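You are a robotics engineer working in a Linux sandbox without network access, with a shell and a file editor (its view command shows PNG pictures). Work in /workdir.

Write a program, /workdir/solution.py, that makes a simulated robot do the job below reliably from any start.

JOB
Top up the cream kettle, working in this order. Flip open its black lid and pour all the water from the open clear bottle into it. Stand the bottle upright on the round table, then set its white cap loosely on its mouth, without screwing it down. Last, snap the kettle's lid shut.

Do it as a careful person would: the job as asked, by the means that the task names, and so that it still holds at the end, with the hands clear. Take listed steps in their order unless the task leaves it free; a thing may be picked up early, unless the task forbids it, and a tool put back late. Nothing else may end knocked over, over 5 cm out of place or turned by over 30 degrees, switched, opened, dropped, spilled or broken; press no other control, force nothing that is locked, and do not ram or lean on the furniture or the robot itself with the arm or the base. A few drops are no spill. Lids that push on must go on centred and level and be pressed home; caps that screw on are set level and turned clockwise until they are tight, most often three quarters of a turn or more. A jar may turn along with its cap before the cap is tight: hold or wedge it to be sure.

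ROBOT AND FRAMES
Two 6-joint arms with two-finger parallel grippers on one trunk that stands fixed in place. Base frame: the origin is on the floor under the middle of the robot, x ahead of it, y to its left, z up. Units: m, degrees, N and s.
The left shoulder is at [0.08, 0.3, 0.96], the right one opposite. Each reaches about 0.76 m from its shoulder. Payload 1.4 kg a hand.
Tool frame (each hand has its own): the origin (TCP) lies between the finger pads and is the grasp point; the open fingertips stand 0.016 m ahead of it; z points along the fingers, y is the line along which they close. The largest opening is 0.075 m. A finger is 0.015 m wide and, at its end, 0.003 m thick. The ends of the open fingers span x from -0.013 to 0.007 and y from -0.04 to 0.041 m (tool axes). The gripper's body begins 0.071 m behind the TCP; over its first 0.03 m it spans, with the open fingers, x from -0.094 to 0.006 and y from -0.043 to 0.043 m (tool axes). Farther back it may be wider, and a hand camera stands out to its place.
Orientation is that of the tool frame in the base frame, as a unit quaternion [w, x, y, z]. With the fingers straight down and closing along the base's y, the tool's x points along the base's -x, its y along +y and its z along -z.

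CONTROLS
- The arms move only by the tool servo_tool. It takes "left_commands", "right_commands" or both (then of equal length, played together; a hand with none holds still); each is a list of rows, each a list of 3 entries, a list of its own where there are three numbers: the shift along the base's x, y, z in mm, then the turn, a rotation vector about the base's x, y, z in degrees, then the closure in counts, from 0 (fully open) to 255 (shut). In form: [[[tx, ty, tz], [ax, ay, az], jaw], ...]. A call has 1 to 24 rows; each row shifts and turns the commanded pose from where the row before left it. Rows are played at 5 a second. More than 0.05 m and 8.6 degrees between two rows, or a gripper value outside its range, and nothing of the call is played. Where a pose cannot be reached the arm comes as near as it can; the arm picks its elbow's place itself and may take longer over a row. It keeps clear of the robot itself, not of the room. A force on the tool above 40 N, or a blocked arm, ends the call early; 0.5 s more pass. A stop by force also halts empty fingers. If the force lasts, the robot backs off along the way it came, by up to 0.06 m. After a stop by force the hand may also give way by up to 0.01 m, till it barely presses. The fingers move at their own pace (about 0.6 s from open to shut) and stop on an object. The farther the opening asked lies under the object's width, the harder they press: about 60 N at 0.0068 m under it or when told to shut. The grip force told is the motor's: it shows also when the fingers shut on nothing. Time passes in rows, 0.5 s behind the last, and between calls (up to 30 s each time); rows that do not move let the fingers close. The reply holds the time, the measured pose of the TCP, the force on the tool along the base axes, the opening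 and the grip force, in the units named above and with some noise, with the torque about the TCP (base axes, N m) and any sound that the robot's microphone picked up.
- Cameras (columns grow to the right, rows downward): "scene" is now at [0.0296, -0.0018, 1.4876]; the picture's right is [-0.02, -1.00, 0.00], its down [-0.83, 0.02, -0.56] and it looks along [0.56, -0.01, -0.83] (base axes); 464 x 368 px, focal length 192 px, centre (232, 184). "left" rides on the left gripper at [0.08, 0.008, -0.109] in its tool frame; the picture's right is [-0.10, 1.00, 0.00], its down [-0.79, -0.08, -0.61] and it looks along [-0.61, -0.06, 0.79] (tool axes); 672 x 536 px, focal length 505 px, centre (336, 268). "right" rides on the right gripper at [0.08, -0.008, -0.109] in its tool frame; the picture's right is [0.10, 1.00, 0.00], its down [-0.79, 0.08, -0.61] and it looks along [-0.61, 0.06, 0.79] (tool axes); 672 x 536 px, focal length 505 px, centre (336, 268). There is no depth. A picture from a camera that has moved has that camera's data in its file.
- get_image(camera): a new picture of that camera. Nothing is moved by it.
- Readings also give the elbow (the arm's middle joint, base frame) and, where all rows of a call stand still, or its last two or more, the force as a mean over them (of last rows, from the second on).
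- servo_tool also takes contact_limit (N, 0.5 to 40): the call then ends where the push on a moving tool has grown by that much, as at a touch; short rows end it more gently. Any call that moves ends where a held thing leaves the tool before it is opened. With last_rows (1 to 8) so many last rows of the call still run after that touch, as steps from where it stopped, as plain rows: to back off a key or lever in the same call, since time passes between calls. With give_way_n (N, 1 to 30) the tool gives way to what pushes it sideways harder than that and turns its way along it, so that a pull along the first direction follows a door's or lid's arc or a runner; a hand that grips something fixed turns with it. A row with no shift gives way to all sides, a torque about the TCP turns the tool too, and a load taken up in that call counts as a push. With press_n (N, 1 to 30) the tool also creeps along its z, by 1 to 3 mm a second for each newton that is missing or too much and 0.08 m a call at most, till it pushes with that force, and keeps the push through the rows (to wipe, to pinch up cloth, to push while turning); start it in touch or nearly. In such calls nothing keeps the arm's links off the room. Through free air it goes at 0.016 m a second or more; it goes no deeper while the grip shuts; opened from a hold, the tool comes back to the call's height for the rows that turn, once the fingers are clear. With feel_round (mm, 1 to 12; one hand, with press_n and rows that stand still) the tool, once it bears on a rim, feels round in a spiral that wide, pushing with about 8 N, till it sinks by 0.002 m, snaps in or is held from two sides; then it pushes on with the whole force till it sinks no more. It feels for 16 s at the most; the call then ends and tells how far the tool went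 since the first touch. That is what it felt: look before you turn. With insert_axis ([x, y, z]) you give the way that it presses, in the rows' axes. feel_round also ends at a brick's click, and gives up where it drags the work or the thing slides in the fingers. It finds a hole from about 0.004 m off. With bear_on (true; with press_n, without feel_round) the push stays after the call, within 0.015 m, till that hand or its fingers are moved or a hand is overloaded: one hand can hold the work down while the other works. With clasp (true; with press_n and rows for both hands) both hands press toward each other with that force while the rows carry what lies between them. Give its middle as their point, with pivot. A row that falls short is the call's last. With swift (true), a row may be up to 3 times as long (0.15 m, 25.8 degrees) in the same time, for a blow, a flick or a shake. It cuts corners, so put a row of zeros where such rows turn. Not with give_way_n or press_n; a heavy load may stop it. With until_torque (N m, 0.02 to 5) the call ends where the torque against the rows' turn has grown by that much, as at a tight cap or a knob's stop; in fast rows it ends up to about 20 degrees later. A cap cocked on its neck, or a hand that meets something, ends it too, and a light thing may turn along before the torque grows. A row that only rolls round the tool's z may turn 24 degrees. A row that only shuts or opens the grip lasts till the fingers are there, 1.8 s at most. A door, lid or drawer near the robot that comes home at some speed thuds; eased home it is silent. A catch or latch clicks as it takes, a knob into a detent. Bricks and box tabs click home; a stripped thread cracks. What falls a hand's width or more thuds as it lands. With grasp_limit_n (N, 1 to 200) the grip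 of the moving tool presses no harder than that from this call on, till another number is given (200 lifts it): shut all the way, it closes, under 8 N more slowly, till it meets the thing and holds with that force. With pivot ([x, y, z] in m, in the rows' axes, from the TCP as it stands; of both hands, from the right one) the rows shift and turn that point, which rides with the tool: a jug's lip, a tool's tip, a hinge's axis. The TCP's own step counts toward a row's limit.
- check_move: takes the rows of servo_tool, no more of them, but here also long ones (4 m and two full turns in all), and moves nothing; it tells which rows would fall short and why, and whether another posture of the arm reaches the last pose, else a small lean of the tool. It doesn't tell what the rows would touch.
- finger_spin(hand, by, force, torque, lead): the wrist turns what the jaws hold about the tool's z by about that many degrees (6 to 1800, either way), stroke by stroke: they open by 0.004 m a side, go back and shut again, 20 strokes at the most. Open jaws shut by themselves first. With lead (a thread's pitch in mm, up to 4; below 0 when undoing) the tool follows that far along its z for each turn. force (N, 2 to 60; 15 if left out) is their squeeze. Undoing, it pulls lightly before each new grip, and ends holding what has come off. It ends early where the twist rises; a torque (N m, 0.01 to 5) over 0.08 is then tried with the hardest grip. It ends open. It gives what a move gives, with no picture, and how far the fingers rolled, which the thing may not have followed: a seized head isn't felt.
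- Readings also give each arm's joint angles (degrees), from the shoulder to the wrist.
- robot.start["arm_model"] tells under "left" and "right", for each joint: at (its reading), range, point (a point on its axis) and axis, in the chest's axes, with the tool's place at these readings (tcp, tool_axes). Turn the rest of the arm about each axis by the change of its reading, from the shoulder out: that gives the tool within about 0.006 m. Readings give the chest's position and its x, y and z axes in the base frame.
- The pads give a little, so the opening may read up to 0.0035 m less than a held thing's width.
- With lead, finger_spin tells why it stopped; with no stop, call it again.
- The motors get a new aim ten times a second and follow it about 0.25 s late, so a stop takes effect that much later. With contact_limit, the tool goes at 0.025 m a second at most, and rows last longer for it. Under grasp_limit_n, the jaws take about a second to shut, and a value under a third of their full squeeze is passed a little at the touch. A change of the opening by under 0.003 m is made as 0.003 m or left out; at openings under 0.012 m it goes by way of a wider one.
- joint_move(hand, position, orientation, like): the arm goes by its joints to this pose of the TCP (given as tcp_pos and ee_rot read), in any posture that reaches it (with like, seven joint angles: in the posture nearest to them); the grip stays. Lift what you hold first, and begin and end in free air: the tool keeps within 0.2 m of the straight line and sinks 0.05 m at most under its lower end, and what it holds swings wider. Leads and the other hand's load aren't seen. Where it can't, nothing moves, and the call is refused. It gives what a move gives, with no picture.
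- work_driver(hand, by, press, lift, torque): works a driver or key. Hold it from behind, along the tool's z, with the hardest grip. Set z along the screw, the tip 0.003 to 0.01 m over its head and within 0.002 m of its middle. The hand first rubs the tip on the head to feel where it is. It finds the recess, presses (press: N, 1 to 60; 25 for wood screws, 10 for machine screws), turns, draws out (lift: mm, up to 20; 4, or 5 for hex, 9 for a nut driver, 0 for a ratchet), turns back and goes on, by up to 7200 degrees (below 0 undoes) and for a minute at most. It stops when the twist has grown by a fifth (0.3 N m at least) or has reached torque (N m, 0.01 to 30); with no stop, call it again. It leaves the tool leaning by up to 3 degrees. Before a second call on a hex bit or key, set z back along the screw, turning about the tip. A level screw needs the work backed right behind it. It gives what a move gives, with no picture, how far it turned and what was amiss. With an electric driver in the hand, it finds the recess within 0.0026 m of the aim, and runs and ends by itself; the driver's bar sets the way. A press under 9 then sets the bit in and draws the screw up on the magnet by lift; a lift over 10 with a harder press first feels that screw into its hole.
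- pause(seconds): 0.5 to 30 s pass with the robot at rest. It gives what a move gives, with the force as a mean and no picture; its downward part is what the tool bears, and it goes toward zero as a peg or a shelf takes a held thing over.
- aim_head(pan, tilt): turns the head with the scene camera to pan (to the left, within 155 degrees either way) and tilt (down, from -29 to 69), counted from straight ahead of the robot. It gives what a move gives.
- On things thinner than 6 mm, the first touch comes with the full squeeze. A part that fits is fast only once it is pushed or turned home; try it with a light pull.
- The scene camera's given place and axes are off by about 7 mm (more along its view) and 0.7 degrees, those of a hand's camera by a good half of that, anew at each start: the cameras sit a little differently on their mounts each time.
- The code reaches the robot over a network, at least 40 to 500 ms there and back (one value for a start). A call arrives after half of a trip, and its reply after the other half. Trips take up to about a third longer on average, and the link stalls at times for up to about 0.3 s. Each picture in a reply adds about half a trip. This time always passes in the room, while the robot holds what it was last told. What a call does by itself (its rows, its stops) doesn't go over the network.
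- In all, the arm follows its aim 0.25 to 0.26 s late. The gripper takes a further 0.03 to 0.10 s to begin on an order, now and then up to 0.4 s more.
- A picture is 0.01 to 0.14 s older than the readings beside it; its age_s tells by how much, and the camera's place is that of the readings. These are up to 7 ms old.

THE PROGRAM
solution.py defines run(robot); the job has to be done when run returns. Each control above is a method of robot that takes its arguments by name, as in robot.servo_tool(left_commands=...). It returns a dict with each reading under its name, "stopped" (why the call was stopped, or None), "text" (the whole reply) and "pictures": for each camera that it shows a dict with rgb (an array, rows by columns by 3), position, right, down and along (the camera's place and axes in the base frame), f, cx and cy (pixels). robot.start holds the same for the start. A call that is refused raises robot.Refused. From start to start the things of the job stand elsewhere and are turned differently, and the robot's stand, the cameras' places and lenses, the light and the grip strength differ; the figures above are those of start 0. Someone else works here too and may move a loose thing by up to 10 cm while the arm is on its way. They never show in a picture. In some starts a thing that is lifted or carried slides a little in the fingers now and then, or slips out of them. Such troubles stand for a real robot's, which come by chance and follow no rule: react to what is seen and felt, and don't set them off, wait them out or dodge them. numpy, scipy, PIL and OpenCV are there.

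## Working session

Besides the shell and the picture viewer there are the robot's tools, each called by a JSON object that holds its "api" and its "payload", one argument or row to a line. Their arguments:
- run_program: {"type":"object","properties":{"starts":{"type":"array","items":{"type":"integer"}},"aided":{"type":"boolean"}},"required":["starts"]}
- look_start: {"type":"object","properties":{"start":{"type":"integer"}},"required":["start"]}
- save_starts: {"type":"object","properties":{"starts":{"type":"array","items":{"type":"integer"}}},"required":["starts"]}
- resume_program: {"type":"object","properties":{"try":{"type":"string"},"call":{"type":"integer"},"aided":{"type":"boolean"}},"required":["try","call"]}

Start 0 reads:
clock: 0.0
left_tcp_pos: [0.3983, 0.2979, 0.8861]
left_ee_rot: [0.004, 0.004, 1.0, -0.003]
left_ft_force: [0.0, -0.6, -0.1]
left_ft_torque: [-0.01, -0.04, -0.02]
left_width: 0.075
left_grip_force: 0.1
left_joint angles: [0.3, 26.6, 0.0, 93.2, 59.8, 89.7, -0.3]
left_elbow: [0.1981, 0.2989, 1.1959]
right_tcp_pos: [0.3973, -0.303, 0.8843]
right_ee_rot: [0.001, -0.001, 1.0, -0.003]
right_ft_force: [-0.6, 0.1, 0.1]
right_ft_torque: [-0.02, -0.01, -0.01]
right_width: 0.075
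right_grip_force: 0.0
right_joint angles: [-0.3, 26.8, 0.0, 93.4, 59.8, 90.4, -0.4]
right_elbow: [0.1988, -0.3013, 1.1962]
chest position: [-0.0001, 0.0002, 0.96]
chest axes: [[1.0, 0.0, 0.0], [0.0, 1.0, 0.0], [0.0, 0.0, 1.0]]
head pan, tilt: [-1.3, 56.0]
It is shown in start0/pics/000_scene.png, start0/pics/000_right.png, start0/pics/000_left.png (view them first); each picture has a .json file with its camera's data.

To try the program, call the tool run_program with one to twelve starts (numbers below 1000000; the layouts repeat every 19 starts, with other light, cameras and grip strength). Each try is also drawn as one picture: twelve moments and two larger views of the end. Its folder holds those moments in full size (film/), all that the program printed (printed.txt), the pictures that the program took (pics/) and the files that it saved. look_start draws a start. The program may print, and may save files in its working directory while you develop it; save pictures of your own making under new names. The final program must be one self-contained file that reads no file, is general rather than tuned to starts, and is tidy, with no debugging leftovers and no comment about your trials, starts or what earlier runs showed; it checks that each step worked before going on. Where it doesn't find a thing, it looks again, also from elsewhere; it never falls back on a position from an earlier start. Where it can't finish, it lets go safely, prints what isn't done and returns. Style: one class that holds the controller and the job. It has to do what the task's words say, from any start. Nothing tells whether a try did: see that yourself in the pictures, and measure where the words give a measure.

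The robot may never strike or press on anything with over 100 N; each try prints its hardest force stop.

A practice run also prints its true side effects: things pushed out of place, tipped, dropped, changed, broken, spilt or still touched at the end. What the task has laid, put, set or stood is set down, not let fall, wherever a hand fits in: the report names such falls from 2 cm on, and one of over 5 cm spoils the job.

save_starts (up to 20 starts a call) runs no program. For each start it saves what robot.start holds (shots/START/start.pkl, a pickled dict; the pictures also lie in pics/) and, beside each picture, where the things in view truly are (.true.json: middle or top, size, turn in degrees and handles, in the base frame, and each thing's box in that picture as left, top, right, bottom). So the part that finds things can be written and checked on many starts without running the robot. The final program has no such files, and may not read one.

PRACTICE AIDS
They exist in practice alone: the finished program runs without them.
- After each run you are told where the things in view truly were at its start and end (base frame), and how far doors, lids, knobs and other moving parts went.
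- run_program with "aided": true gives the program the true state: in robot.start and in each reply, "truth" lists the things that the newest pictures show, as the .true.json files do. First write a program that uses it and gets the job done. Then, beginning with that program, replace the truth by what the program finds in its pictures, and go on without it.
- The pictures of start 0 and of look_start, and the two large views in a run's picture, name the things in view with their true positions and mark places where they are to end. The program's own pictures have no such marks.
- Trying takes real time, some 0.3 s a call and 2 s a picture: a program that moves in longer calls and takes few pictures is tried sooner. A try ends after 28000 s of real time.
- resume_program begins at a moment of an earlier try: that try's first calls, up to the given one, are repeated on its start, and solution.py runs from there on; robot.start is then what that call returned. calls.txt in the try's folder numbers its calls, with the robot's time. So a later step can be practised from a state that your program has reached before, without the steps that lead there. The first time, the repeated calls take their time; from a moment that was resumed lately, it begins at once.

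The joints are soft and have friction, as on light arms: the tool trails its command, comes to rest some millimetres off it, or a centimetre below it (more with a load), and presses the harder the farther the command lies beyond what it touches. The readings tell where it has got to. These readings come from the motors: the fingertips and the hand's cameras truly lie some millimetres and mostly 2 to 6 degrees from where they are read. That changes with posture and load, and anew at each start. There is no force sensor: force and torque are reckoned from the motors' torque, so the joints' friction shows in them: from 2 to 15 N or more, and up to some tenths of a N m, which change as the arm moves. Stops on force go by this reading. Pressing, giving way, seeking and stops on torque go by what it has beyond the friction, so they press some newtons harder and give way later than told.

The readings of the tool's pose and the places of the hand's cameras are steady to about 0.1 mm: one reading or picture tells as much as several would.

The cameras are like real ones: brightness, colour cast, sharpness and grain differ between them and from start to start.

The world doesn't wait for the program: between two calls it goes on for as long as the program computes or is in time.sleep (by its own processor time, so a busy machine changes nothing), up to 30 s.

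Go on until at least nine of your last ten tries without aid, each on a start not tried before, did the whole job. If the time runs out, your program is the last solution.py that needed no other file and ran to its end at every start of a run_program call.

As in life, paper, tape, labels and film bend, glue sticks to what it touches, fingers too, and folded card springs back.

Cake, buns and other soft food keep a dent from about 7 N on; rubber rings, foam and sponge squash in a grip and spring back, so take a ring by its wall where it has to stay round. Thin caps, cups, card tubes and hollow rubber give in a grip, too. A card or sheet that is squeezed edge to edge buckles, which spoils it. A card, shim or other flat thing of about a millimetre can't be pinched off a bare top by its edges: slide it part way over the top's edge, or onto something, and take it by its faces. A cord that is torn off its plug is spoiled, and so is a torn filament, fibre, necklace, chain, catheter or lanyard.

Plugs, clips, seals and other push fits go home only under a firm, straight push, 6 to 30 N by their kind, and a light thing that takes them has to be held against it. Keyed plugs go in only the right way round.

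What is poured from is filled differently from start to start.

```bash
cd /workdir; ls -laR . | head -60; cat start0/pics/*.json; nproc; free -g; python3 -V; pip list 2>/dev/null | head -80
```

```text
.:
total 16
drwxr-xr-x  4 agent agent 4096 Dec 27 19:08 .
drwxr-xr-x 22 root  root  4096 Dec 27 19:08 ..
drwxr-xr-x  2 agent agent 4096 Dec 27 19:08 pics
drwxr-xr-x  3 agent agent 4096 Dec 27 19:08 start0

./pics:
total 8
drwxr-xr-x 2 agent agent 4096 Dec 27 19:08 .
drwxr-xr-x 4 agent agent 4096 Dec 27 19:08 ..

./start0:
total 12
drwxr-xr-x 3 agent agent 4096 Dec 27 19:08 .
drwxr-xr-x 4 agent agent 4096 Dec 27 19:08 ..
drwxr-xr-x 2 agent agent 4096 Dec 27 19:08 pics

./start0/pics:
total 1100
drwxr-xr-x 2 agent agent   4096 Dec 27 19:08 .
drwxr-xr-x 3 agent agent   4096 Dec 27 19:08 ..
-rw-r--r-- 1 agent agent    199 Jan  1  1970 000_left.json
-rw-r--r-- 1 agent agent 454169 Jan  1  1970 000_left.png
-rw-r--r-- 1 agent agent    195 Jan  1  1970 000_right.json
-rw-r--r-- 1 agent agent 386272 Jan  1  1970 000_right.png
-rw-r--r-- 1 agent agent    199 Jan  1  1970 000_scene.json
-rw-r--r-- 1 agent agent 260462 Jan  1  1970 000_scene.png
{"position": [0.318, 0.3073, 0.9939], "right": [0.1053, 0.9944, -0.0034], "down": [0.7818, -0.0807, 0.6184], "along": [0.6146, -0.0678, -0.7859], "f": 505.2, "cx": 336.0, "cy": 268.0, "age_s": 0.122}{"position": [0.3161, -0.3108, 0.9936], "right": [-0.1001, 0.995, -0.0063], "down": [0.7861, 0.0829, 0.6125], "along": [0.61, 0.0564, -0.7904], "f": 505.2, "cx": 336.0, "cy": 268.0, "age_s": 0.1}{"position": [0.0296, -0.0018, 1.4876], "right": [-0.0231, -0.9997, 0.0], "down": [-0.8288, 0.0192, -0.5592], "along": [0.5591, -0.0129, -0.829], "f": 192.5, "cx": 232.0, "cy": 184.0, "age_s": 0.132}2
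               total        used        free      shared  buff/cache   available
Mem:               3           0           3           0           0           3
Swap:              0           0           0
Python 3.13.15
```

View /workdir/start0/pics/000_scene.png

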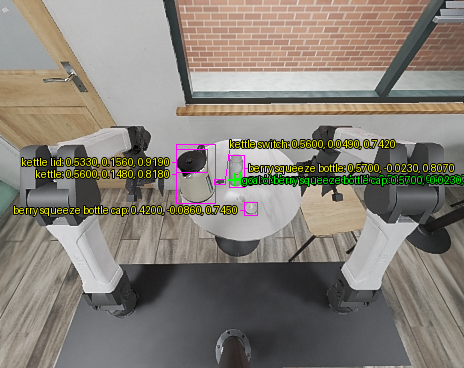

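View /workdir/start0/pics/000_right.png

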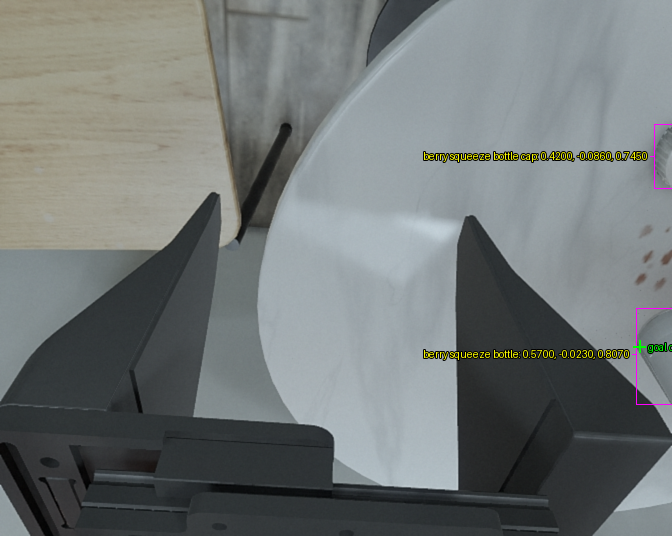

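View /workdir/start0/pics/000_left.png

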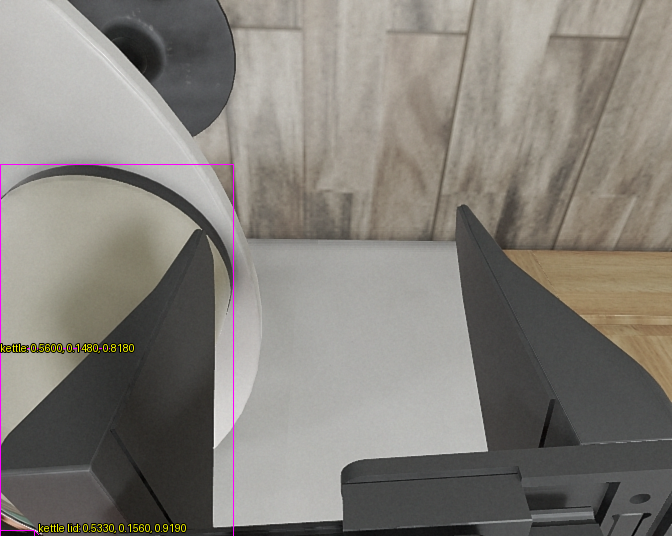

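{"api": "save_starts", "payload": {
  "starts": [0,1,2,3,4,5,6,7,8,9,10,11,12,13,14,15,16,17,18]
}}

```text
shots/0: start.pkl, pics/000_scene.true.json, pics/000_right.true.json, pics/000_left.true.json
shots/1: start.pkl, pics/000_scene.true.json, pics/000_right.true.json, pics/000_left.true.json
shots/2: start.pkl, pics/000_scene.true.json, pics/000_right.true.json, pics/000_left.true.json
shots/3: start.pkl, pics/000_scene.true.json, pics/000_right.true.json, pics/000_left.true.json
shots/4: start.pkl, pics/000_scene.true.json, pics/000_right.true.json, pics/000_left.true.json
shots/5: start.pkl, pics/000_scene.true.json, pics/000_right.true.json, pics/000_left.true.json
shots/6: start.pkl, pics/000_scene.true.json, pics/000_right.true.json, pics/000_left.true.json
shots/7: start.pkl, pics/000_scene.true.json, pics/000_right.true.json, pics/000_left.true.json
shots/8: start.pkl, pics/000_scene.true.json, pics/000_right.true.json, pics/000_left.true.json
shots/9: start.pkl, pics/000_scene.true.json, pics/000_right.true.json, pics/000_left.true.json
shots/10: start.pkl, pics/000_scene.true.json, pics/000_right.true.json, pics/000_left.true.json
shots/11: start.pkl, pics/000_scene.true.json, pics/000_right.true.json, pics/000_left.true.json
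shots/12: start.pkl, pics/000_scene.true.json, pics/000_right.true.json, pics/000_left.true.json
shots/13: start.pkl, pics/000_scene.true.json, pics/000_right.true.json, pics/000_left.true.json
shots/14: start.pkl, pics/000_scene.true.json, pics/000_right.true.json, pics/000_left.true.json
shots/15: start.pkl, pics/000_scene.true.json, pics/000_right.true.json, pics/000_left.true.json
shots/16: start.pkl, pics/000_scene.true.json, pics/000_right.true.json, pics/000_left.true.json
shots/17: start.pkl, pics/000_scene.true.json, pics/000_right.true.json, pics/000_left.true.json
shots/18: start.pkl, pics/000_scene.true.json, pics/000_right.true.json, pics/000_left.true.json
```

{"api": "look_start", "payload": {
  "start": 1
}}

```text
clock: 0.0
left_tcp_pos: [0.3982, 0.303, 0.8857]
left_ee_rot: [0.003, 0.0, 1.0, 0.004]
left_ft_force: [0.0, 0.2, 0.3]
left_ft_torque: [-0.02, -0.03, 0.02]
left_width: 0.0749
left_grip_force: 0.0
left_joint angles: [-0.3, 26.7, 0.0, 93.1, 59.9, 90.4, -0.3]
left_elbow: [0.1989, 0.301, 1.1959]
right_tcp_pos: [0.3976, -0.3032, 0.8843]
right_ee_rot: [0.002, 0.0, 1.0, -0.003]
right_ft_force: [0.4, -0.3, 0.4]
right_ft_torque: [0.0, -0.03, 0.0]
right_width: 0.0749
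right_grip_force: 0.1
right_joint angles: [-0.3, 26.8, 0.0, 93.3, 59.7, 90.4, -0.3]
right_elbow: [0.199, -0.3008, 1.1958]
chest position: [-0.0, 0.0001, 0.9598]
chest axes: [[1.0, 0.0, 0.0], [0.0, 1.0, 0.0], [0.0, 0.0, 1.0]]
head pan, tilt: [-3.2, 59.0]
pictures: runs/002_start1/pics/000_scene.png, runs/002_start1/pics/000_right.png, runs/002_start1/pics/000_left.png
```

```bash
cd /workdir; cat shots/0/pics/000_scene.true.json; echo; ls shots/0/pics; python3 -c "
import pickle,numpy as np
d=pickle.load(open('shots/0/start.pkl','rb'))
for k,v in d.items():
    if k=='pictures':
        for c,p in v.items(): print(c,{a:(b.shape if hasattr(b,'shape') and a=='rgb' else b) for a,b in p.items()})
    else: print(k,repr(v))
"; python3 -c "
import numpy,scipy,PIL,cv2;print(numpy.__version__,scipy.__version__,PIL.__version__,cv2.__version__)"; python3 -c "import matplotlib; print(matplotlib.__version__)"; python3 -c "import torch"; python3 -c "import sklearn"; which gcc g++ cc
```

```text
{"time_s": 0.0, "things": [{"name": "kettle lid", "centre": [0.533, 0.156, 0.919], "handles": [[0.518, 0.159, 0.942]], "moves": "turns", "axis": [0.25, 0.97, 0.0], "pivot": [0.59, 0.141, 0.919], "now": -0.0, "shut_open": [0.0, 82.0], "box": [176, 149, 207, 172]}, {"name": "berry squeeze bottle", "centre": [0.57, -0.023, 0.807], "size": [0.062, 0.062, 0.175], "yaw": -56.0, "tilt": 0, "foot_top_z": [0.72, 0.895], "box": [229, 155, 244, 187]}, {"name": "kettle", "centre": [0.56, 0.148, 0.818], "size": [0.219, 0.156, 0.196], "yaw": -14.0, "tilt": 0, "foot_top_z": [0.72, 0.916], "handles": [[0.651, 0.125, 0.833]], "box": [176, 144, 215, 203]}, {"name": "second bistro table top", "top": [0.58, -0.05, 0.72], "size": [0.404, 0.404], "yaw": 0.0}, {"name": "berry squeeze bottle cap", "centre": [0.42, -0.086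, 0.745], "size": [0.055, 0.054, 0.05], "yaw": 0.0, "tilt": 0, "foot_top_z": [0.72, 0.77], "box": [244, 202, 257, 215]}, {"name": "kettle switch", "centre": [0.56, 0.049, 0.742], "handles": [[0.561, 0.044, 0.746]], "moves": "turns", "axis": [0.96, 0.27, 0.0], "pivot": [0.549, 0.086, 0.742], "now": -0.0, "shut_open": [0.0, 14.0], "box": [214, 179, 225, 184]}]}
000_left.json
000_left.png
000_left.true.json
000_right.json
000_right.png
000_right.true.json
000_scene.json
000_scene.png
000_scene.true.json
stopped None
text 'clock: 0.0\nleft_tcp_pos: [0.3983, 0.2979, 0.8861]\nleft_ee_rot: [0.004, 0.004, 1.0, -0.003]\nleft_ft_force: [0.0, -0.6, -0.1]\nleft_ft_torque: [-0.01, -0.04, -0.02]\nleft_width: 0.075\nleft_grip_force: 0.1\nleft_joint angles: [0.3, 26.6, 0.0, 93.2, 59.8, 89.7, -0.3]\nleft_elbow: [0.1981, 0.2989, 1.1959]\nright_tcp_pos: [0.3973, -0.303, 0.8843]\nright_ee_rot: [0.001, -0.001, 1.0, -0.003]\nright_ft_force: [-0.6, 0.1, 0.1]\nright_ft_torque: [-0.02, -0.01, -0.01]\nright_width: 0.075\nright_grip_force: 0.0\nright_joint angles: [-0.3, 26.8, 0.0, 93.4, 59.8, 90.4, -0.4]\nright_elbow: [0.1988, -0.3013, 1.1962]\nchest position: [-0.0001, 0.0002, 0.96]\nchest axes: [[1.0, 0.0, 0.0], [0.0, 1.0, 0.0], [0.0, 0.0, 1.0]]\nhead pan, tilt: [-1.3, 56.0]'
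clock 0.0
left_tcp_pos [0.3983, 0.2979, 0.8861]
left_ee_rot [0.004, 0.004, 1.0, -0.003]
left_ft_force [0.0, -0.6, -0.1]
left_ft_torque [-0.01, -0.04, -0.02]
left_width 0.075
left_grip_force 0.1
left_joint angles [0.3, 26.6, 0.0, 93.2, 59.8, 89.7, -0.3]
left_elbow [0.1981, 0.2989, 1.1959]
right_tcp_pos [0.3973, -0.303, 0.8843]
right_ee_rot [0.001, -0.001, 1.0, -0.003]
right_ft_force [-0.6, 0.1, 0.1]
right_ft_torque [-0.02, -0.01, -0.01]
right_width 0.075
right_grip_force 0.0
right_joint angles [-0.3, 26.8, 0.0, 93.4, 59.8, 90.4, -0.4]
right_elbow [0.1988, -0.3013, 1.1962]
chest position [-0.0001, 0.0002, 0.96]
chest axes [[1.0, 0.0, 0.0], [0.0, 1.0, 0.0], [0.0, 0.0, 1.0]]
head pan, tilt [-1.3, 56.0]
scene {'position': array([ 0.0296, -0.0018,  1.4876]), 'right': array([-0.0231, -0.9997,  0.    ]), 'down': array([-0.8288,  0.0192, -0.5592]), 'along': array([ 0.5591, -0.0129, -0.829 ]), 'f': 192.5, 'cx': 232.0, 'cy': 184.0, 'age_s': 0.132, 'rgb': (368, 464, 3)}
right {'position': array([ 0.3161, -0.3108,  0.9936]), 'right': array([-0.1001,  0.995 , -0.0063]), 'down': array([0.7861, 0.0829, 0.6125]), 'along': array([ 0.61  ,  0.0564, -0.7904]), 'f': 505.2, 'cx': 336.0, 'cy': 268.0, 'age_s': 0.1, 'rgb': (536, 672, 3)}
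left {'position': array([0.318 , 0.3073, 0.9939]), 'right': array([ 0.1053,  0.9944, -0.0034]), 'down': array([ 0.7818, -0.0807,  0.6184]), 'along': array([ 0.6146, -0.0678, -0.7859]), 'f': 505.2, 'cx': 336.0, 'cy': 268.0, 'age_s': 0.122, 'rgb': (536, 672, 3)}
arm_model {'left': {'at': [0.26, 26.57, 0.0, 93.17, 59.82, 89.72, -0.26], 'range': [[-148.0, 173.0], [-88.0, 118.0], [0.0, 0.0], [2.0, 175.0], [-88.0, 88.0], [2.0, 178.0], [-118.0, 118.0]], 'point': [[0.06, 0.3, -0.0409], [0.08, 0.2999, 0.0], [0.08, 0.2999, 0.0], [0.1981, 0.2993, 0.2361], [0.4406, 0.2982, 0.1667], [0.4806, 0.2981, 0.093], [0.4414, 0.2981, 0.0574]], 'axis': [[0.0, 0.0, -1.0], [0.0046, 1.0, 0.0], [0.0, 0.0, 0.0], [0.0046, 1.0, 0.0], [0.0046, 1.0, 0.0], [1.0, -0.0046, 0.0076], [-0.0076, 0.0049, 1.0]], 'slides': [False, False, False, False, False, False, False], 'tcp': [0.3984, 0.2979, -0.074], 'tool_axes': [[-0.9999, 0.0091, -0.0076], [0.0091, 0.9999, -0.0048], [0.0076, -0.0049, -1.0]]}, 'right': {'at': [-0.29, 26.77, 0.0, 93.35, 59.8, 90.39, -0.36], 'range': [[-148.0, 173.0], [-88.0, 118.0], [0.0, 0.0], [2.0, 175.0], [-88.0, 88.0], [2.0, 178.0], [-118.0, 118.0]], 'point': [[0.06, -0.3, -0.0409], [0.08, -0.3001, 0.0], [0.08, -0.3001, 0.0], [0.1989, -0.3007, 0.2357], [0.4409, -0.3019, 0.1647], [0.4805, -0.3021, 0.0907], [0.4411, -0.3022, 0.0554]], 'axis': [[0.0, 0.0, 1.0], [0.0051, 1.0, 0.0], [0.0, 0.0, 0.0], [0.0051, 1.0, 0.0], [0.0051, 1.0, 0.0], [-1.0, 0.0051, -0.0014], [0.0014, -0.0068, -1.0]], 'slides': [False, False, False, False, False, False, False], 'tcp': [0.3973, -0.3031, -0.0757], 'tool_axes': [[-1.0, -0.0012, -0.0014], [-0.0012, 1.0, -0.0069], [0.0014, -0.0068, -1.0]]}}
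2.3.5 1.16.1 12.3.0 4.12.0Traceback (most recent call last):
  File "<string>", line 1, in <module>
    import matplotlib; print(matplotlib.__version__)
    ^^^^^^^^^^^^^^^^^
ModuleNotFoundError: No module named 'matplotlib'
Traceback (most recent call last):
  File "<string>", line 1, in <module>
    import torch
ModuleNotFoundError: No module named 'torch'
Traceback (most recent call last):
  File "<string>", line 1, in <module>
    import sklearn
ModuleNotFoundError: No module named 'sklearn'
which: no gcc in (/usr/local/sbin:/usr/local/bin:/usr/sbin:/usr/bin:/sbin:/bin)
which: no g++ in (/usr/local/sbin:/usr/local/bin:/usr/sbin:/usr/bin:/sbin:/bin)
which: no cc in (/usr/local/sbin:/usr/local/bin:/usr/sbin:/usr/bin:/sbin:/bin)
```

View /workdir/runs/002_start1/pics/000_scene.png

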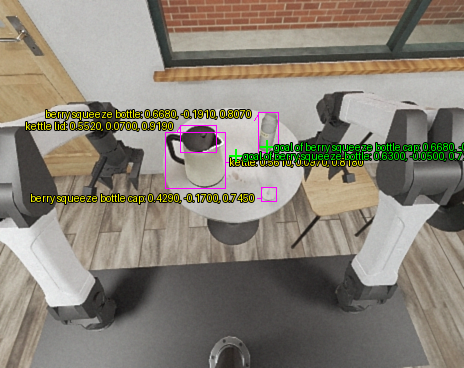

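```bash
cd /workdir; cat > tab.py <<'E'
import json,pickle,numpy as np,sys
for s in range(19):
    t=json.load(open(f'shots/{s}/pics/000_scene.true.json'))['things']
    d=pickle.load(open(f'shots/{s}/start.pkl','rb'))
    T={x['name']:x for x in t}
    print(s,'cam',d['pictures']['scene']['position'],d['pictures']['scene']['f'],d['head pan, tilt'],d['chest position'],d['pictures']['left']['f'])
    for n,x in T.items():
        print('   ',n,{k:v for k,v in x.items() if k not in('name','moves','now')})
E
python3 tab.py
python3 - <<'E'
from PIL import Image
import pickle
W=Image.new('RGB',(4*520,5*400))
for s in range(19):
    d=pickle.load(open(f'/workdir/shots/{s}/start.pkl','rb'))
    im=Image.fromarray(d['pictures']['scene']['rgb']).crop((142,90,142+195,90+150)).resize((520,400),Image.BICUBIC)
    W.paste(im,((s%4)*520,(s//4)*400))
W.save('/workdir/pics/all_scene.png')
E
```

```text
0 cam [ 0.0296 -0.0018  1.4876] 192.5 [-1.3, 56.0] [-0.0001, 0.0002, 0.96] 505.2
    kettle lid {'centre': [0.533, 0.156, 0.919], 'handles': [[0.518, 0.159, 0.942]], 'axis': [0.25, 0.97, 0.0], 'pivot': [0.59, 0.141, 0.919], 'shut_open': [0.0, 82.0], 'box': [176, 149, 207, 172]}
    berry squeeze bottle {'centre': [0.57, -0.023, 0.807], 'size': [0.062, 0.062, 0.175], 'yaw': -56.0, 'tilt': 0, 'foot_top_z': [0.72, 0.895], 'box': [229, 155, 244, 187]}
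    kettle {'centre': [0.56, 0.148, 0.818], 'size': [0.219, 0.156, 0.196], 'yaw': -14.0, 'tilt': 0, 'foot_top_z': [0.72, 0.916], 'handles': [[0.651, 0.125, 0.833]], 'box': [176, 144, 215, 203]}
    second bistro table top {'top': [0.58, -0.05, 0.72], 'size': [0.404, 0.404], 'yaw': 0.0}
    berry squeeze bottle cap {'centre': [0.42, -0.086, 0.745], 'size': [0.055, 0.054, 0.05], 'yaw': 0.0, 'tilt': 0, 'foot_top_z': [0.72, 0.77], 'box': [244, 202, 257, 215]}
    kettle switch {'centre': [0.56, 0.049, 0.742], 'handles': [[0.561, 0.044, 0.746]], 'axis': [0.96, 0.27, 0.0], 'pivot': [0.549, 0.086, 0.742], 'shut_open': [0.0, 14.0], 'box': [214, 179, 225, 184]}
1 cam [ 0.0259 -0.004   1.4837] 222.6 [-3.2, 59.0] [-0.0, 0.0001, 0.9598] 505.2
    kettle lid {'centre': [0.552, 0.07, 0.919], 'handles': [[0.548, 0.055, 0.942]], 'axis': [-0.96, 0.28, 0.0], 'pivot': [0.569, 0.126, 0.919], 'shut_open': [0.0, 82.0], 'box': [180, 125, 216, 152]}
    berry squeeze bottle {'centre': [0.668, -0.191, 0.807], 'size': [0.062, 0.062, 0.175], 'yaw': -146.0, 'tilt': 0, 'foot_top_z': [0.72, 0.895], 'box': [258, 112, 278, 152]}
    kettle {'centre': [0.561, 0.097, 0.818], 'size': [0.219, 0.156, 0.196], 'yaw': 74.0, 'tilt': 0, 'foot_top_z': [0.72, 0.916], 'handles': [[0.587, 0.187, 0.833]], 'box': [165, 132, 225, 188]}
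    second bistro table top {'top': [0.63, -0.05, 0.72], 'size': [0.404, 0.404], 'yaw': 0.0}
    berry squeeze bottle cap {'centre': [0.429, -0.17, 0.745], 'size': [0.055, 0.054, 0.05], 'yaw': 0.0, 'tilt': 0, 'foot_top_z': [0.72, 0.77], 'box': [261, 187, 276, 201]}
2 cam [ 0.0215 -0.0049  1.4796] 211.0 [-4.1, 62.3] [-0.0001, -0.0, 0.9599] 505.2
    kettle lid {'centre': [0.505, 0.128, 0.919], 'handles': [[0.507, 0.112, 0.942]], 'axis': [-1.0, -0.05, 0.0], 'pivot': [0.503, 0.186, 0.919], 'shut_open': [0.0, 82.0], 'box': [162, 122, 195, 149]}
    berry squeeze bottle {'centre': [0.606, -0.153, 0.807], 'size': [0.062, 0.062, 0.175], 'yaw': 36.0, 'tilt': 0, 'foot_top_z': [0.72, 0.895], 'box': [247, 111, 265, 149]}
    kettle {'centre': [0.504, 0.156, 0.818], 'size': [0.219, 0.156, 0.196], 'yaw': 93.0, 'tilt': 0, 'foot_top_z': [0.72, 0.916], 'handles': [[0.5, 0.25, 0.833]], 'box': [146, 126, 210, 182]}
    second bistro table top {'top': [0.53, -0.05, 0.72], 'size': [0.404, 0.404], 'yaw': 0.0}
    berry squeeze bottle cap {'centre': [0.434, -0.17, 0.745], 'size': [0.055, 0.054, 0.05], 'yaw': 0.0, 'tilt': 0, 'foot_top_z': [0.72, 0.77], 'box': [256, 170, 269, 183]}
    kettle switch {'centre': [0.6, 0.185, 0.742], 'handles': [[0.604, 0.188, 0.746]], 'axis': [-0.54, 0.84, 0.0], 'pivot': [0.567, 0.164, 0.742], 'shut_open': [0.0, 14.0]}
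3 cam [0.0329 0.009  1.4921] 236.4 [6.5, 52.6] [-0.0, 0.0, 0.96] 505.2
    kettle lid {'centre': [0.676, 0.083, 0.919], 'handles': [[0.679, 0.067, 0.942]], 'axis': [-0.98, -0.19, 0.0], 'pivot': [0.665, 0.14, 0.919], 'shut_open': [0.0, 82.0], 'box': [214, 128, 245, 150]}
    berry squeeze bottle {'centre': [0.714, -0.067, 0.807], 'size': [0.062, 0.062, 0.175], 'yaw': -17.0, 'tilt': 0, 'foot_top_z': [0.72, 0.895], 'box': [260, 136, 279, 176]}
    kettle {'centre': [0.671, 0.111, 0.818], 'size': [0.219, 0.156, 0.196], 'yaw': 101.0, 'tilt': 0, 'foot_top_z': [0.72, 0.916], 'handles': [[0.653, 0.203, 0.833]], 'box': [196, 132, 254, 189]}
    second bistro table top {'top': [0.58, 0.0, 0.72], 'size': [0.404, 0.404], 'yaw': 0.0}
    berry squeeze bottle cap {'centre': [0.572, -0.12, 0.745], 'size': [0.055, 0.054, 0.05], 'yaw': 0.0, 'tilt': 0, 'foot_top_z': [0.72, 0.77], 'box': [272, 192, 287, 205]}
    kettle switch {'centre': [0.761, 0.153, 0.742], 'handles': [[0.765, 0.156, 0.746]], 'axis': [-0.66, 0.75, 0.0], 'pivot': [0.731, 0.127, 0.742], 'shut_open': [0.0, 14.0]}
4 cam [ 0.0332 -0.0132  1.4835] 183.2 [-9.4, 55.1] [-0.0, 0.0001, 0.9599] 505.2
    kettle lid {'centre': [0.476, 0.113, 0.919], 'handles': [[0.483, 0.127, 0.942]], 'axis': [0.88, -0.47, 0.0], 'pivot': [0.448, 0.062, 0.919], 'shut_open': [0.0, 82.0], 'box': [167, 167, 198, 191]}
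    berry squeeze bottle {'centre': [0.462, -0.149, 0.807], 'size': [0.062, 0.062, 0.175], 'yaw': -76.0, 'tilt': 0, 'foot_top_z': [0.72, 0.895], 'box': [239, 173, 255, 203]}
    kettle {'centre': [0.462, 0.088, 0.818], 'size': [0.219, 0.156, 0.196], 'yaw': -118.0, 'tilt': 0, 'foot_top_z': [0.72, 0.916], 'handles': [[0.419, 0.005, 0.833]], 'box': [164, 169, 217, 218]}
    second bistro table top {'top': [0.53, -0.05, 0.72], 'size': [0.404, 0.404], 'yaw': 0.0}
    berry squeeze bottle cap {'centre': [0.37, -0.204, 0.745], 'size': [0.055, 0.054, 0.05], 'yaw': 0.0, 'tilt': 0, 'foot_top_z': [0.72, 0.77], 'box': [255, 206, 267, 218]}
    kettle switch {'centre': [0.366, 0.112, 0.742], 'handles': [[0.361, 0.112, 0.746]], 'axis': [0.04, -1.0, 0.0], 'pivot': [0.405, 0.113, 0.742], 'shut_open': [0.0, 14.0], 'box': [189, 215, 195, 226]}
5 cam [0.0236 0.0211 1.4845] 185.2 [16.9, 58.4] [-0.0, 0.0001, 0.9601] 505.2
    kettle lid {'centre': [0.551, 0.132, 0.919], 'handles': [[0.546, 0.117, 0.942]], 'axis': [-0.95, 0.3, 0.0], 'pivot': [0.568, 0.188, 0.919], 'shut_open': [0.0, 82.0], 'box': [229, 135, 258, 157]}
    berry squeeze bottle {'centre': [0.538, -0.138, 0.807], 'size': [0.062, 0.062, 0.175], 'yaw': -5.0, 'tilt': 0, 'foot_top_z': [0.72, 0.895], 'box': [289, 162, 314, 194]}
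    kettle {'centre': [0.559, 0.159, 0.818], 'size': [0.219, 0.156, 0.196], 'yaw': 73.0, 'tilt': 0, 'foot_top_z': [0.72, 0.916], 'handles': [[0.587, 0.248, 0.833]], 'box': [218, 136, 261, 187]}
    second bistro table top {'top': [0.58, 0.0, 0.72], 'size': [0.404, 0.404], 'yaw': 0.0}
    berry squeeze bottle cap {'centre': [0.42, -0.186, 0.745], 'size': [0.055, 0.054, 0.05], 'yaw': 0.0, 'tilt': 0, 'foot_top_z': [0.72, 0.77], 'box': [297, 207, 311, 219]}
    kettle switch {'centre': [0.659, 0.153, 0.742], 'handles': [[0.664, 0.154, 0.746]], 'axis': [-0.22, 0.98, 0.0], 'pivot': [0.621, 0.145, 0.742], 'shut_open': [0.0, 14.0]}
6 cam [ 0.0231 -0.0282  1.4865] 189.3 [-22.2, 56.8] [0.0002, 0.0, 0.9603] 505.2
    kettle lid {'centre': [0.495, 0.015, 0.919], 'handles': [[0.481, 0.007, 0.942]], 'axis': [-0.45, 0.89, 0.0], 'pivot': [0.547, 0.041, 0.919], 'shut_open': [0.0, 82.0], 'box': [159, 160, 191, 185]}
    berry squeeze bottle {'centre': [0.598, -0.184, 0.807], 'size': [0.062, 0.062, 0.175], 'yaw': 134.0, 'tilt': 0, 'foot_top_z': [0.72, 0.895], 'box': [210, 141, 225, 172]}
    kettle {'centre': [0.52, 0.027, 0.818], 'size': [0.219, 0.156, 0.196], 'yaw': 27.0, 'tilt': 0, 'foot_top_z': [0.72, 0.916], 'handles': [[0.604, 0.069, 0.833]], 'box': [156, 159, 204, 213]}
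    second bistro table top {'top': [0.53, -0.05, 0.72], 'size': [0.404, 0.404], 'yaw': 0.0}
    berry squeeze bottle cap {'centre': [0.37, -0.252, 0.745], 'size': [0.055, 0.054, 0.05], 'yaw': 0.0, 'tilt': 0, 'foot_top_z': [0.72, 0.77], 'box': [244, 193, 256, 205]}
    kettle switch {'centre': [0.585, -0.048, 0.742], 'handles': [[0.589, -0.051, 0.746]], 'axis': [0.55, 0.84, 0.0], 'pivot': [0.552, -0.027, 0.742], 'shut_open': [0.0, 14.0]}
7 cam [ 0.0259 -0.0217  1.487 ] 189.7 [-16.7, 56.5] [-0.0, 0.0, 0.9601] 505.2
    kettle lid {'centre': [0.494, 0.057, 0.919], 'handles': [[0.479, 0.052, 0.942]], 'axis': [-0.28, 0.96, 0.0], 'pivot': [0.55, 0.073, 0.919], 'shut_open': [0.0, 82.0], 'box': [158, 160, 190, 187]}
    berry squeeze bottle {'centre': [0.609, -0.19, 0.807], 'size': [0.062, 0.062, 0.175], 'yaw': 104.0, 'tilt': 0, 'foot_top_z': [0.72, 0.895], 'box': [222, 139, 236, 172]}
    kettle {'centre': [0.521, 0.065, 0.818], 'size': [0.219, 0.156, 0.196], 'yaw': 16.0, 'tilt': 0, 'foot_top_z': [0.72, 0.916], 'handles': [[0.611, 0.091, 0.833]], 'box': [159, 156, 202, 215]}
    second bistro table top {'top': [0.63, 0.0, 0.72], 'size': [0.404, 0.404], 'yaw': 0.0}
    berry squeeze bottle cap {'centre': [0.47, -0.162, 0.745], 'size': [0.055, 0.054, 0.05], 'yaw': 0.0, 'tilt': 0, 'foot_top_z': [0.72, 0.77], 'box': [226, 185, 238, 196]}
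    kettle switch {'centre': [0.571, -0.021, 0.742], 'handles': [[0.575, -0.025, 0.746]], 'axis': [0.69, 0.72, 0.0], 'pivot': [0.543, 0.006, 0.742], 'shut_open': [0.0, 14.0]}
8 cam [0.0327 0.0251 1.4964] 223.6 [17.7, 49.7] [0.0001, 0.0001, 0.9601] 505.2
    kettle lid {'centre': [0.685, 0.154, 0.919], 'handles': [[0.686, 0.17, 0.942]], 'axis': [1.0, -0.04, 0.0], 'pivot': [0.682, 0.096, 0.919], 'shut_open': [0.0, 82.0], 'box': [237, 142, 268, 163]}
    berry squeeze bottle {'centre': [0.528, 0.024, 0.807], 'size': [0.062, 0.062, 0.175], 'yaw': 24.0, 'tilt': 0, 'foot_top_z': [0.72, 0.895], 'box': [262, 190, 285, 228]}
    kettle {'centre': [0.684, 0.126, 0.818], 'size': [0.219, 0.156, 0.196], 'yaw': -92.0, 'tilt': 0, 'foot_top_z': [0.72, 0.916], 'handles': [[0.68, 0.032, 0.833]], 'box': [231, 144, 283, 199]}
    second bistro table top {'top': [0.53, 0.05, 0.72], 'size': [0.404, 0.404], 'yaw': 0.0}
    berry squeeze bottle cap {'centre': [0.475, -0.07, 0.745], 'size': [0.055, 0.054, 0.05], 'yaw': 0.0, 'tilt': 0, 'foot_top_z': [0.72, 0.77], 'box': [285, 232, 300, 247]}
    kettle switch {'centre': [0.586, 0.106, 0.742], 'handles': [[0.582, 0.103, 0.746]], 'axis': [0.46, -0.89, 0.0], 'pivot': [0.621, 0.124, 0.742], 'shut_open': [0.0, 14.0], 'box': [251, 195, 258, 206]}
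9 cam [0.029  0.0204 1.4901] 234.6 [15.2, 54.1] [0.0001, 0.0001, 0.9602] 505.2
    kettle lid {'centre': [0.485, 0.113, 0.919], 'handles': [[0.475, 0.1, 0.942]], 'axis': [-0.77, 0.64, 0.0], 'pivot': [0.522, 0.157, 0.919], 'shut_open': [0.0, 82.0], 'box': [225, 158, 263, 188]}
    berry squeeze bottle {'centre': [0.584, -0.083, 0.807], 'size': [0.062, 0.062, 0.175], 'yaw': 163.0, 'tilt': 0, 'foot_top_z': [0.72, 0.895], 'box': [288, 161, 315, 201]}
    kettle {'centre': [0.503, 0.134, 0.818], 'size': [0.219, 0.156, 0.196], 'yaw': 50.0, 'tilt': 0, 'foot_top_z': [0.72, 0.916], 'handles': [[0.563, 0.206, 0.833]], 'box': [219, 153, 264, 224]}
    second bistro table top {'top': [0.58, 0.0, 0.72], 'size': [0.404, 0.404], 'yaw': 0.0}
    berry squeeze bottle cap {'centre': [0.381, -0.12, 0.745], 'size': [0.055, 0.054, 0.05], 'yaw': 0.0, 'tilt': 0, 'foot_top_z': [0.72, 0.77], 'box': [293, 236, 310, 253]}
10 cam [ 0.0407 -0.0068  1.5031] 188.1 [-4.5, 45.1] [-0.0, 0.0001, 0.9599] 505.2
    kettle lid {'centre': [0.571, 0.162, 0.919], 'handles': [[0.565, 0.147, 0.942]], 'axis': [-0.92, 0.4, 0.0], 'pivot': [0.595, 0.215, 0.919], 'shut_open': [0.0, 82.0], 'box': [164, 184, 194, 207]}
    berry squeeze bottle {'centre': [0.559, -0.043, 0.807], 'size': [0.062, 0.062, 0.175], 'yaw': 134.0, 'tilt': 0, 'foot_top_z': [0.72, 0.895], 'box': [222, 195, 237, 226]}
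    kettle {'centre': [0.583, 0.188, 0.818], 'size': [0.219, 0.156, 0.196], 'yaw': 67.0, 'tilt': 0, 'foot_top_z': [0.72, 0.916], 'handles': [[0.62, 0.274, 0.833]], 'box': [154, 190, 204, 237]}
    second bistro table top {'top': [0.58, 0.05, 0.72], 'size': [0.404, 0.404], 'yaw': 0.0}
    berry squeeze bottle cap {'centre': [0.371, -0.07, 0.745], 'size': [0.055, 0.054, 0.05], 'yaw': 0.0, 'tilt': 0, 'foot_top_z': [0.72, 0.77], 'box': [233, 251, 247, 266]}
11 cam [ 0.0212 -0.0234  1.4829] 216.1 [-19.2, 59.7] [-0.0, 0.0001, 0.9601] 505.2
    kettle lid {'centre': [0.614, 0.05, 0.919], 'handles': [[0.607, 0.065, 0.942]], 'axis': [0.91, 0.41, 0.0], 'pivot': [0.637, -0.003, 0.919], 'shut_open': [0.0, 82.0], 'box': [139, 120, 174, 146]}
    berry squeeze bottle {'centre': [0.43, -0.082, 0.807], 'size': [0.062, 0.062, 0.175], 'yaw': 117.0, 'tilt': 0, 'foot_top_z': [0.72, 0.895], 'box': [200, 161, 220, 199]}
    kettle {'centre': [0.625, 0.024, 0.818], 'size': [0.219, 0.156, 0.196], 'yaw': -66.0, 'tilt': 0, 'foot_top_z': [0.72, 0.916], 'handles': [[0.663, -0.061, 0.833]], 'box': [135, 119, 193, 181]}
    second bistro table top {'top': [0.53, -0.05, 0.72], 'size': [0.404, 0.404], 'yaw': 0.0}
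    berry squeeze bottle cap {'centre': [0.458, -0.17, 0.745], 'size': [0.055, 0.054, 0.05], 'yaw': 0.0, 'tilt': 0, 'foot_top_z': [0.72, 0.77], 'box': [224, 173, 238, 186]}
    kettle switch {'centre': [0.547, -0.037, 0.742], 'handles': [[0.544, -0.041, 0.746]], 'axis': [0.81, -0.59, 0.0], 'pivot': [0.57, -0.005, 0.742], 'shut_open': [0.0, 14.0], 'box': [185, 166, 197, 173]}
12 cam [0.0301 0.0168 1.4903] 179.9 [12.5, 54.0] [-0.0, -0.0001, 0.9599] 505.2
    kettle lid {'centre': [0.602, 0.181, 0.919], 'handles': [[0.588, 0.189, 0.942]], 'axis': [0.56, 0.83, 0.0], 'pivot': [0.65, 0.148, 0.919], 'shut_open': [0.0, 82.0], 'box': [210, 142, 236, 161]}
    berry squeeze bottle {'centre': [0.728, -0.192, 0.807], 'size': [0.062, 0.062, 0.175], 'yaw': 76.0, 'tilt': 0, 'foot_top_z': [0.72, 0.895], 'box': [291, 145, 313, 176]}
    kettle {'centre': [0.625, 0.164, 0.818], 'size': [0.219, 0.156, 0.196], 'yaw': -34.0, 'tilt': 0, 'foot_top_z': [0.72, 0.916], 'handles': [[0.703, 0.112, 0.833]], 'box': [208, 141, 244, 191]}
    second bistro table top {'top': [0.58, 0.0, 0.72], 'size': [0.404, 0.404], 'yaw': 0.0}
    berry squeeze bottle cap {'centre': [0.526, -0.12, 0.745], 'size': [0.055, 0.054, 0.05], 'yaw': 0.0, 'tilt': 0, 'foot_top_z': [0.72, 0.77], 'box': [276, 195, 288, 206]}
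    kettle switch {'centre': [0.591, 0.071, 0.742], 'handles': [[0.59, 0.066, 0.746]], 'axis': [1.0, -0.07, 0.0], 'pivot': [0.594, 0.11, 0.742], 'shut_open': [0.0, 14.0], 'box': [239, 178, 248, 184]}
13 cam [ 0.029  -0.0134  1.4882] 223.4 [-10.1, 55.6] [0.0, 0.0, 0.9598] 505.2
    kettle lid {'centre': [0.654, 0.029, 0.919], 'handles': [[0.639, 0.025, 0.942]], 'axis': [-0.27, 0.96, 0.0], 'pivot': [0.71, 0.045, 0.919], 'shut_open': [0.0, 82.0], 'box': [177, 121, 209, 145]}
    berry squeeze bottle {'centre': [0.415, -0.26, 0.807], 'size': [0.062, 0.062, 0.175], 'yaw': 101.0, 'tilt': 0, 'foot_top_z': [0.72, 0.895], 'box': [271, 172, 293, 210]}
    kettle {'centre': [0.681, 0.037, 0.818], 'size': [0.219, 0.156, 0.196], 'yaw': 16.0, 'tilt': 0, 'foot_top_z': [0.72, 0.916], 'handles': [[0.771, 0.062, 0.833]], 'box': [177, 118, 218, 182]}
    second bistro table top {'top': [0.53, -0.05, 0.72], 'size': [0.404, 0.404], 'yaw': 0.0}
    berry squeeze bottle cap {'centre': [0.407, -0.17, 0.745], 'size': [0.055, 0.054, 0.05], 'yaw': 0.0, 'tilt': 0, 'foot_top_z': [0.72, 0.77], 'box': [250, 201, 264, 216]}
14 cam [0.027  0.0325 1.4928] 178.4 [24.0, 52.1] [0.0002, -0.0, 0.9599] 505.2
    kettle lid {'centre': [0.539, 0.119, 0.919], 'handles': [[0.552, 0.109, 0.942]], 'axis': [-0.66, -0.75, 0.0], 'pivot': [0.496, 0.157, 0.919], 'shut_open': [0.0, 82.0], 'box': [249, 163, 277, 184]}
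    berry squeeze bottle {'centre': [0.454, -0.062, 0.807], 'size': [0.062, 0.062, 0.175], 'yaw': 125.0, 'tilt': 0, 'foot_top_z': [0.72, 0.895], 'box': [283, 203, 307, 232]}
    kettle {'centre': [0.518, 0.138, 0.818], 'size': [0.219, 0.156, 0.196], 'yaw': 139.0, 'tilt': 0, 'foot_top_z': [0.72, 0.916], 'handles': [[0.448, 0.199, 0.833]], 'box': [234, 165, 280, 212]}
    second bistro table top {'top': [0.53, 0.0, 0.72], 'size': [0.404, 0.404], 'yaw': 0.0}
    berry squeeze bottle cap {'centre': [0.37, -0.075, 0.745], 'size': [0.055, 0.054, 0.05], 'yaw': 0.0, 'tilt': 0, 'foot_top_z': [0.72, 0.77], 'box': [282, 237, 295, 250]}
    kettle switch {'centre': [0.563, 0.226, 0.742], 'handles': [[0.564, 0.231, 0.746]], 'axis': [-0.98, 0.19, 0.0], 'pivot': [0.556, 0.188, 0.742], 'shut_open': [0.0, 14.0]}
15 cam [ 0.0401 -0.0076  1.502 ] 222.3 [-5.0, 45.8] [-0.0, 0.0002, 0.9599] 505.2
    kettle lid {'centre': [0.643, 0.081, 0.919], 'handles': [[0.64, 0.097, 0.942]], 'axis': [0.98, 0.18, 0.0], 'pivot': [0.653, 0.024, 0.919], 'shut_open': [0.0, 82.0], 'box': [182, 168, 212, 191]}
    berry squeeze bottle {'centre': [0.487, 0.008, 0.807], 'size': [0.062, 0.062, 0.175], 'yaw': -157.0, 'tilt': 0, 'foot_top_z': [0.72, 0.895], 'box': [209, 210, 228, 248]}
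    kettle {'centre': [0.648, 0.053, 0.818], 'size': [0.219, 0.156, 0.196], 'yaw': -79.0, 'tilt': 0, 'foot_top_z': [0.72, 0.916], 'handles': [[0.665, -0.039, 0.833]], 'box': [173, 174, 230, 226]}
    second bistro table top {'top': [0.58, 0.0, 0.72], 'size': [0.404, 0.404], 'yaw': 0.0}
    berry squeeze bottle cap {'centre': [0.49, -0.12, 0.745], 'size': [0.055, 0.054, 0.05], 'yaw': 0.0, 'tilt': 0, 'foot_top_z': [0.72, 0.77], 'box': [245, 230, 259, 244]}
    kettle switch {'centre': [0.557, 0.012, 0.742], 'handles': [[0.553, 0.008, 0.746]], 'axis': [0.65, -0.76, 0.0], 'pivot': [0.587, 0.037, 0.742], 'shut_open': [0.0, 14.0]}
16 cam [0.0348 0.0272 1.5003] 173.7 [18.6, 47.0] [0.0, -0.0001, 0.9601] 505.2
    kettle lid {'centre': [0.549, 0.206, 0.919], 'handles': [[0.533, 0.204, 0.942]], 'axis': [-0.08, 1.0, 0.0], 'pivot': [0.607, 0.21, 0.919], 'shut_open': [0.0, 82.0], 'box': [219, 174, 246, 193]}
    berry squeeze bottle {'centre': [0.544, 0.052, 0.807], 'size': [0.062, 0.062, 0.175], 'yaw': 24.0, 'tilt': 0, 'foot_top_z': [0.72, 0.895], 'box': [255, 193, 272, 223]}
    kettle {'centre': [0.577, 0.208, 0.818], 'size': [0.219, 0.156, 0.196], 'yaw': 5.0, 'tilt': 0, 'foot_top_z': [0.72, 0.916], 'handles': [[0.671, 0.215, 0.833]], 'box': [217, 169, 247, 222]}
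    second bistro table top {'top': [0.58, 0.0, 0.72], 'size': [0.404, 0.404], 'yaw': 0.0}
    berry squeeze bottle cap {'centre': [0.42, -0.018, 0.745], 'size': [0.055, 0.054, 0.05], 'yaw': 0.0, 'tilt': 0, 'foot_top_z': [0.72, 0.77], 'box': [264, 237, 276, 250]}
17 cam [ 0.0317 -0.0111  1.4908] 191.7 [-8.2, 53.6] [-0.0002, 0.0001, 0.9599] 505.2
    kettle lid {'centre': [0.554, 0.084, 0.919], 'handles': [[0.552, 0.1, 0.942]], 'axis': [1.0, 0.06, 0.0], 'pivot': [0.557, 0.026, 0.919], 'shut_open': [0.0, 82.0], 'box': [176, 157, 204, 179]}
    berry squeeze bottle {'centre': [0.721, -0.138, 0.807], 'size': [0.062, 0.062, 0.175], 'yaw': 152.0, 'tilt': 0, 'foot_top_z': [0.72, 0.895], 'box': [230, 137, 243, 169]}
    kettle {'centre': [0.555, 0.056, 0.818], 'size': [0.219, 0.156, 0.196], 'yaw': -86.0, 'tilt': 0, 'foot_top_z': [0.72, 0.916], 'handles': [[0.561, -0.038, 0.833]], 'box': [167, 163, 223, 209]}
    second bistro table top {'top': [0.53, 0.0, 0.72], 'size': [0.404, 0.404], 'yaw': 0.0}
    berry squeeze bottle cap {'centre': [0.496, -0.12, 0.745], 'size': [0.055, 0.054, 0.05], 'yaw': 0.0, 'tilt': 0, 'foot_top_z': [0.72, 0.77], 'box': [234, 194, 245, 205]}
    kettle switch {'centre': [0.46, 0.026, 0.742], 'handles': [[0.456, 0.023, 0.746]], 'axis': [0.55, -0.83, 0.0], 'pivot': [0.493, 0.047, 0.742], 'shut_open': [0.0, 14.0], 'box': [203, 203, 213, 212]}
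18 cam [0.0287 0.032  1.4946] 200.1 [23.2, 50.9] [-0.0001, -0.0001, 0.9599] 505.2
    kettle lid {'centre': [0.528, 0.141, 0.919], 'handles': [[0.532, 0.125, 0.942]], 'axis': [-0.98, -0.21, 0.0], 'pivot': [0.516, 0.198, 0.919], 'shut_open': [0.0, 82.0], 'box': [242, 164, 271, 187]}
    berry squeeze bottle {'centre': [0.582, -0.02, 0.807], 'size': [0.062, 0.062, 0.175], 'yaw': 134.0, 'tilt': 0, 'foot_top_z': [0.72, 0.895], 'box': [284, 177, 308, 211]}
    kettle {'centre': [0.523, 0.169, 0.818], 'size': [0.219, 0.156, 0.196], 'yaw': 102.0, 'tilt': 0, 'foot_top_z': [0.72, 0.916], 'handles': [[0.503, 0.26, 0.833]], 'box': [225, 169, 280, 218]}
    second bistro table top {'top': [0.58, 0.0, 0.72], 'size': [0.404, 0.404], 'yaw': 0.0}
    berry squeeze bottle cap {'centre': [0.42, -0.046, 0.745], 'size': [0.055, 0.054, 0.05], 'yaw': 0.0, 'tilt': 0, 'foot_top_z': [0.72, 0.77], 'box': [282, 231, 296, 245]}
    kettle switch {'centre': [0.612, 0.212, 0.742], 'handles': [[0.616, 0.216, 0.746]], 'axis': [-0.67, 0.75, 0.0], 'pivot': [0.583, 0.186, 0.742], 'shut_open': [0.0, 14.0]}
```

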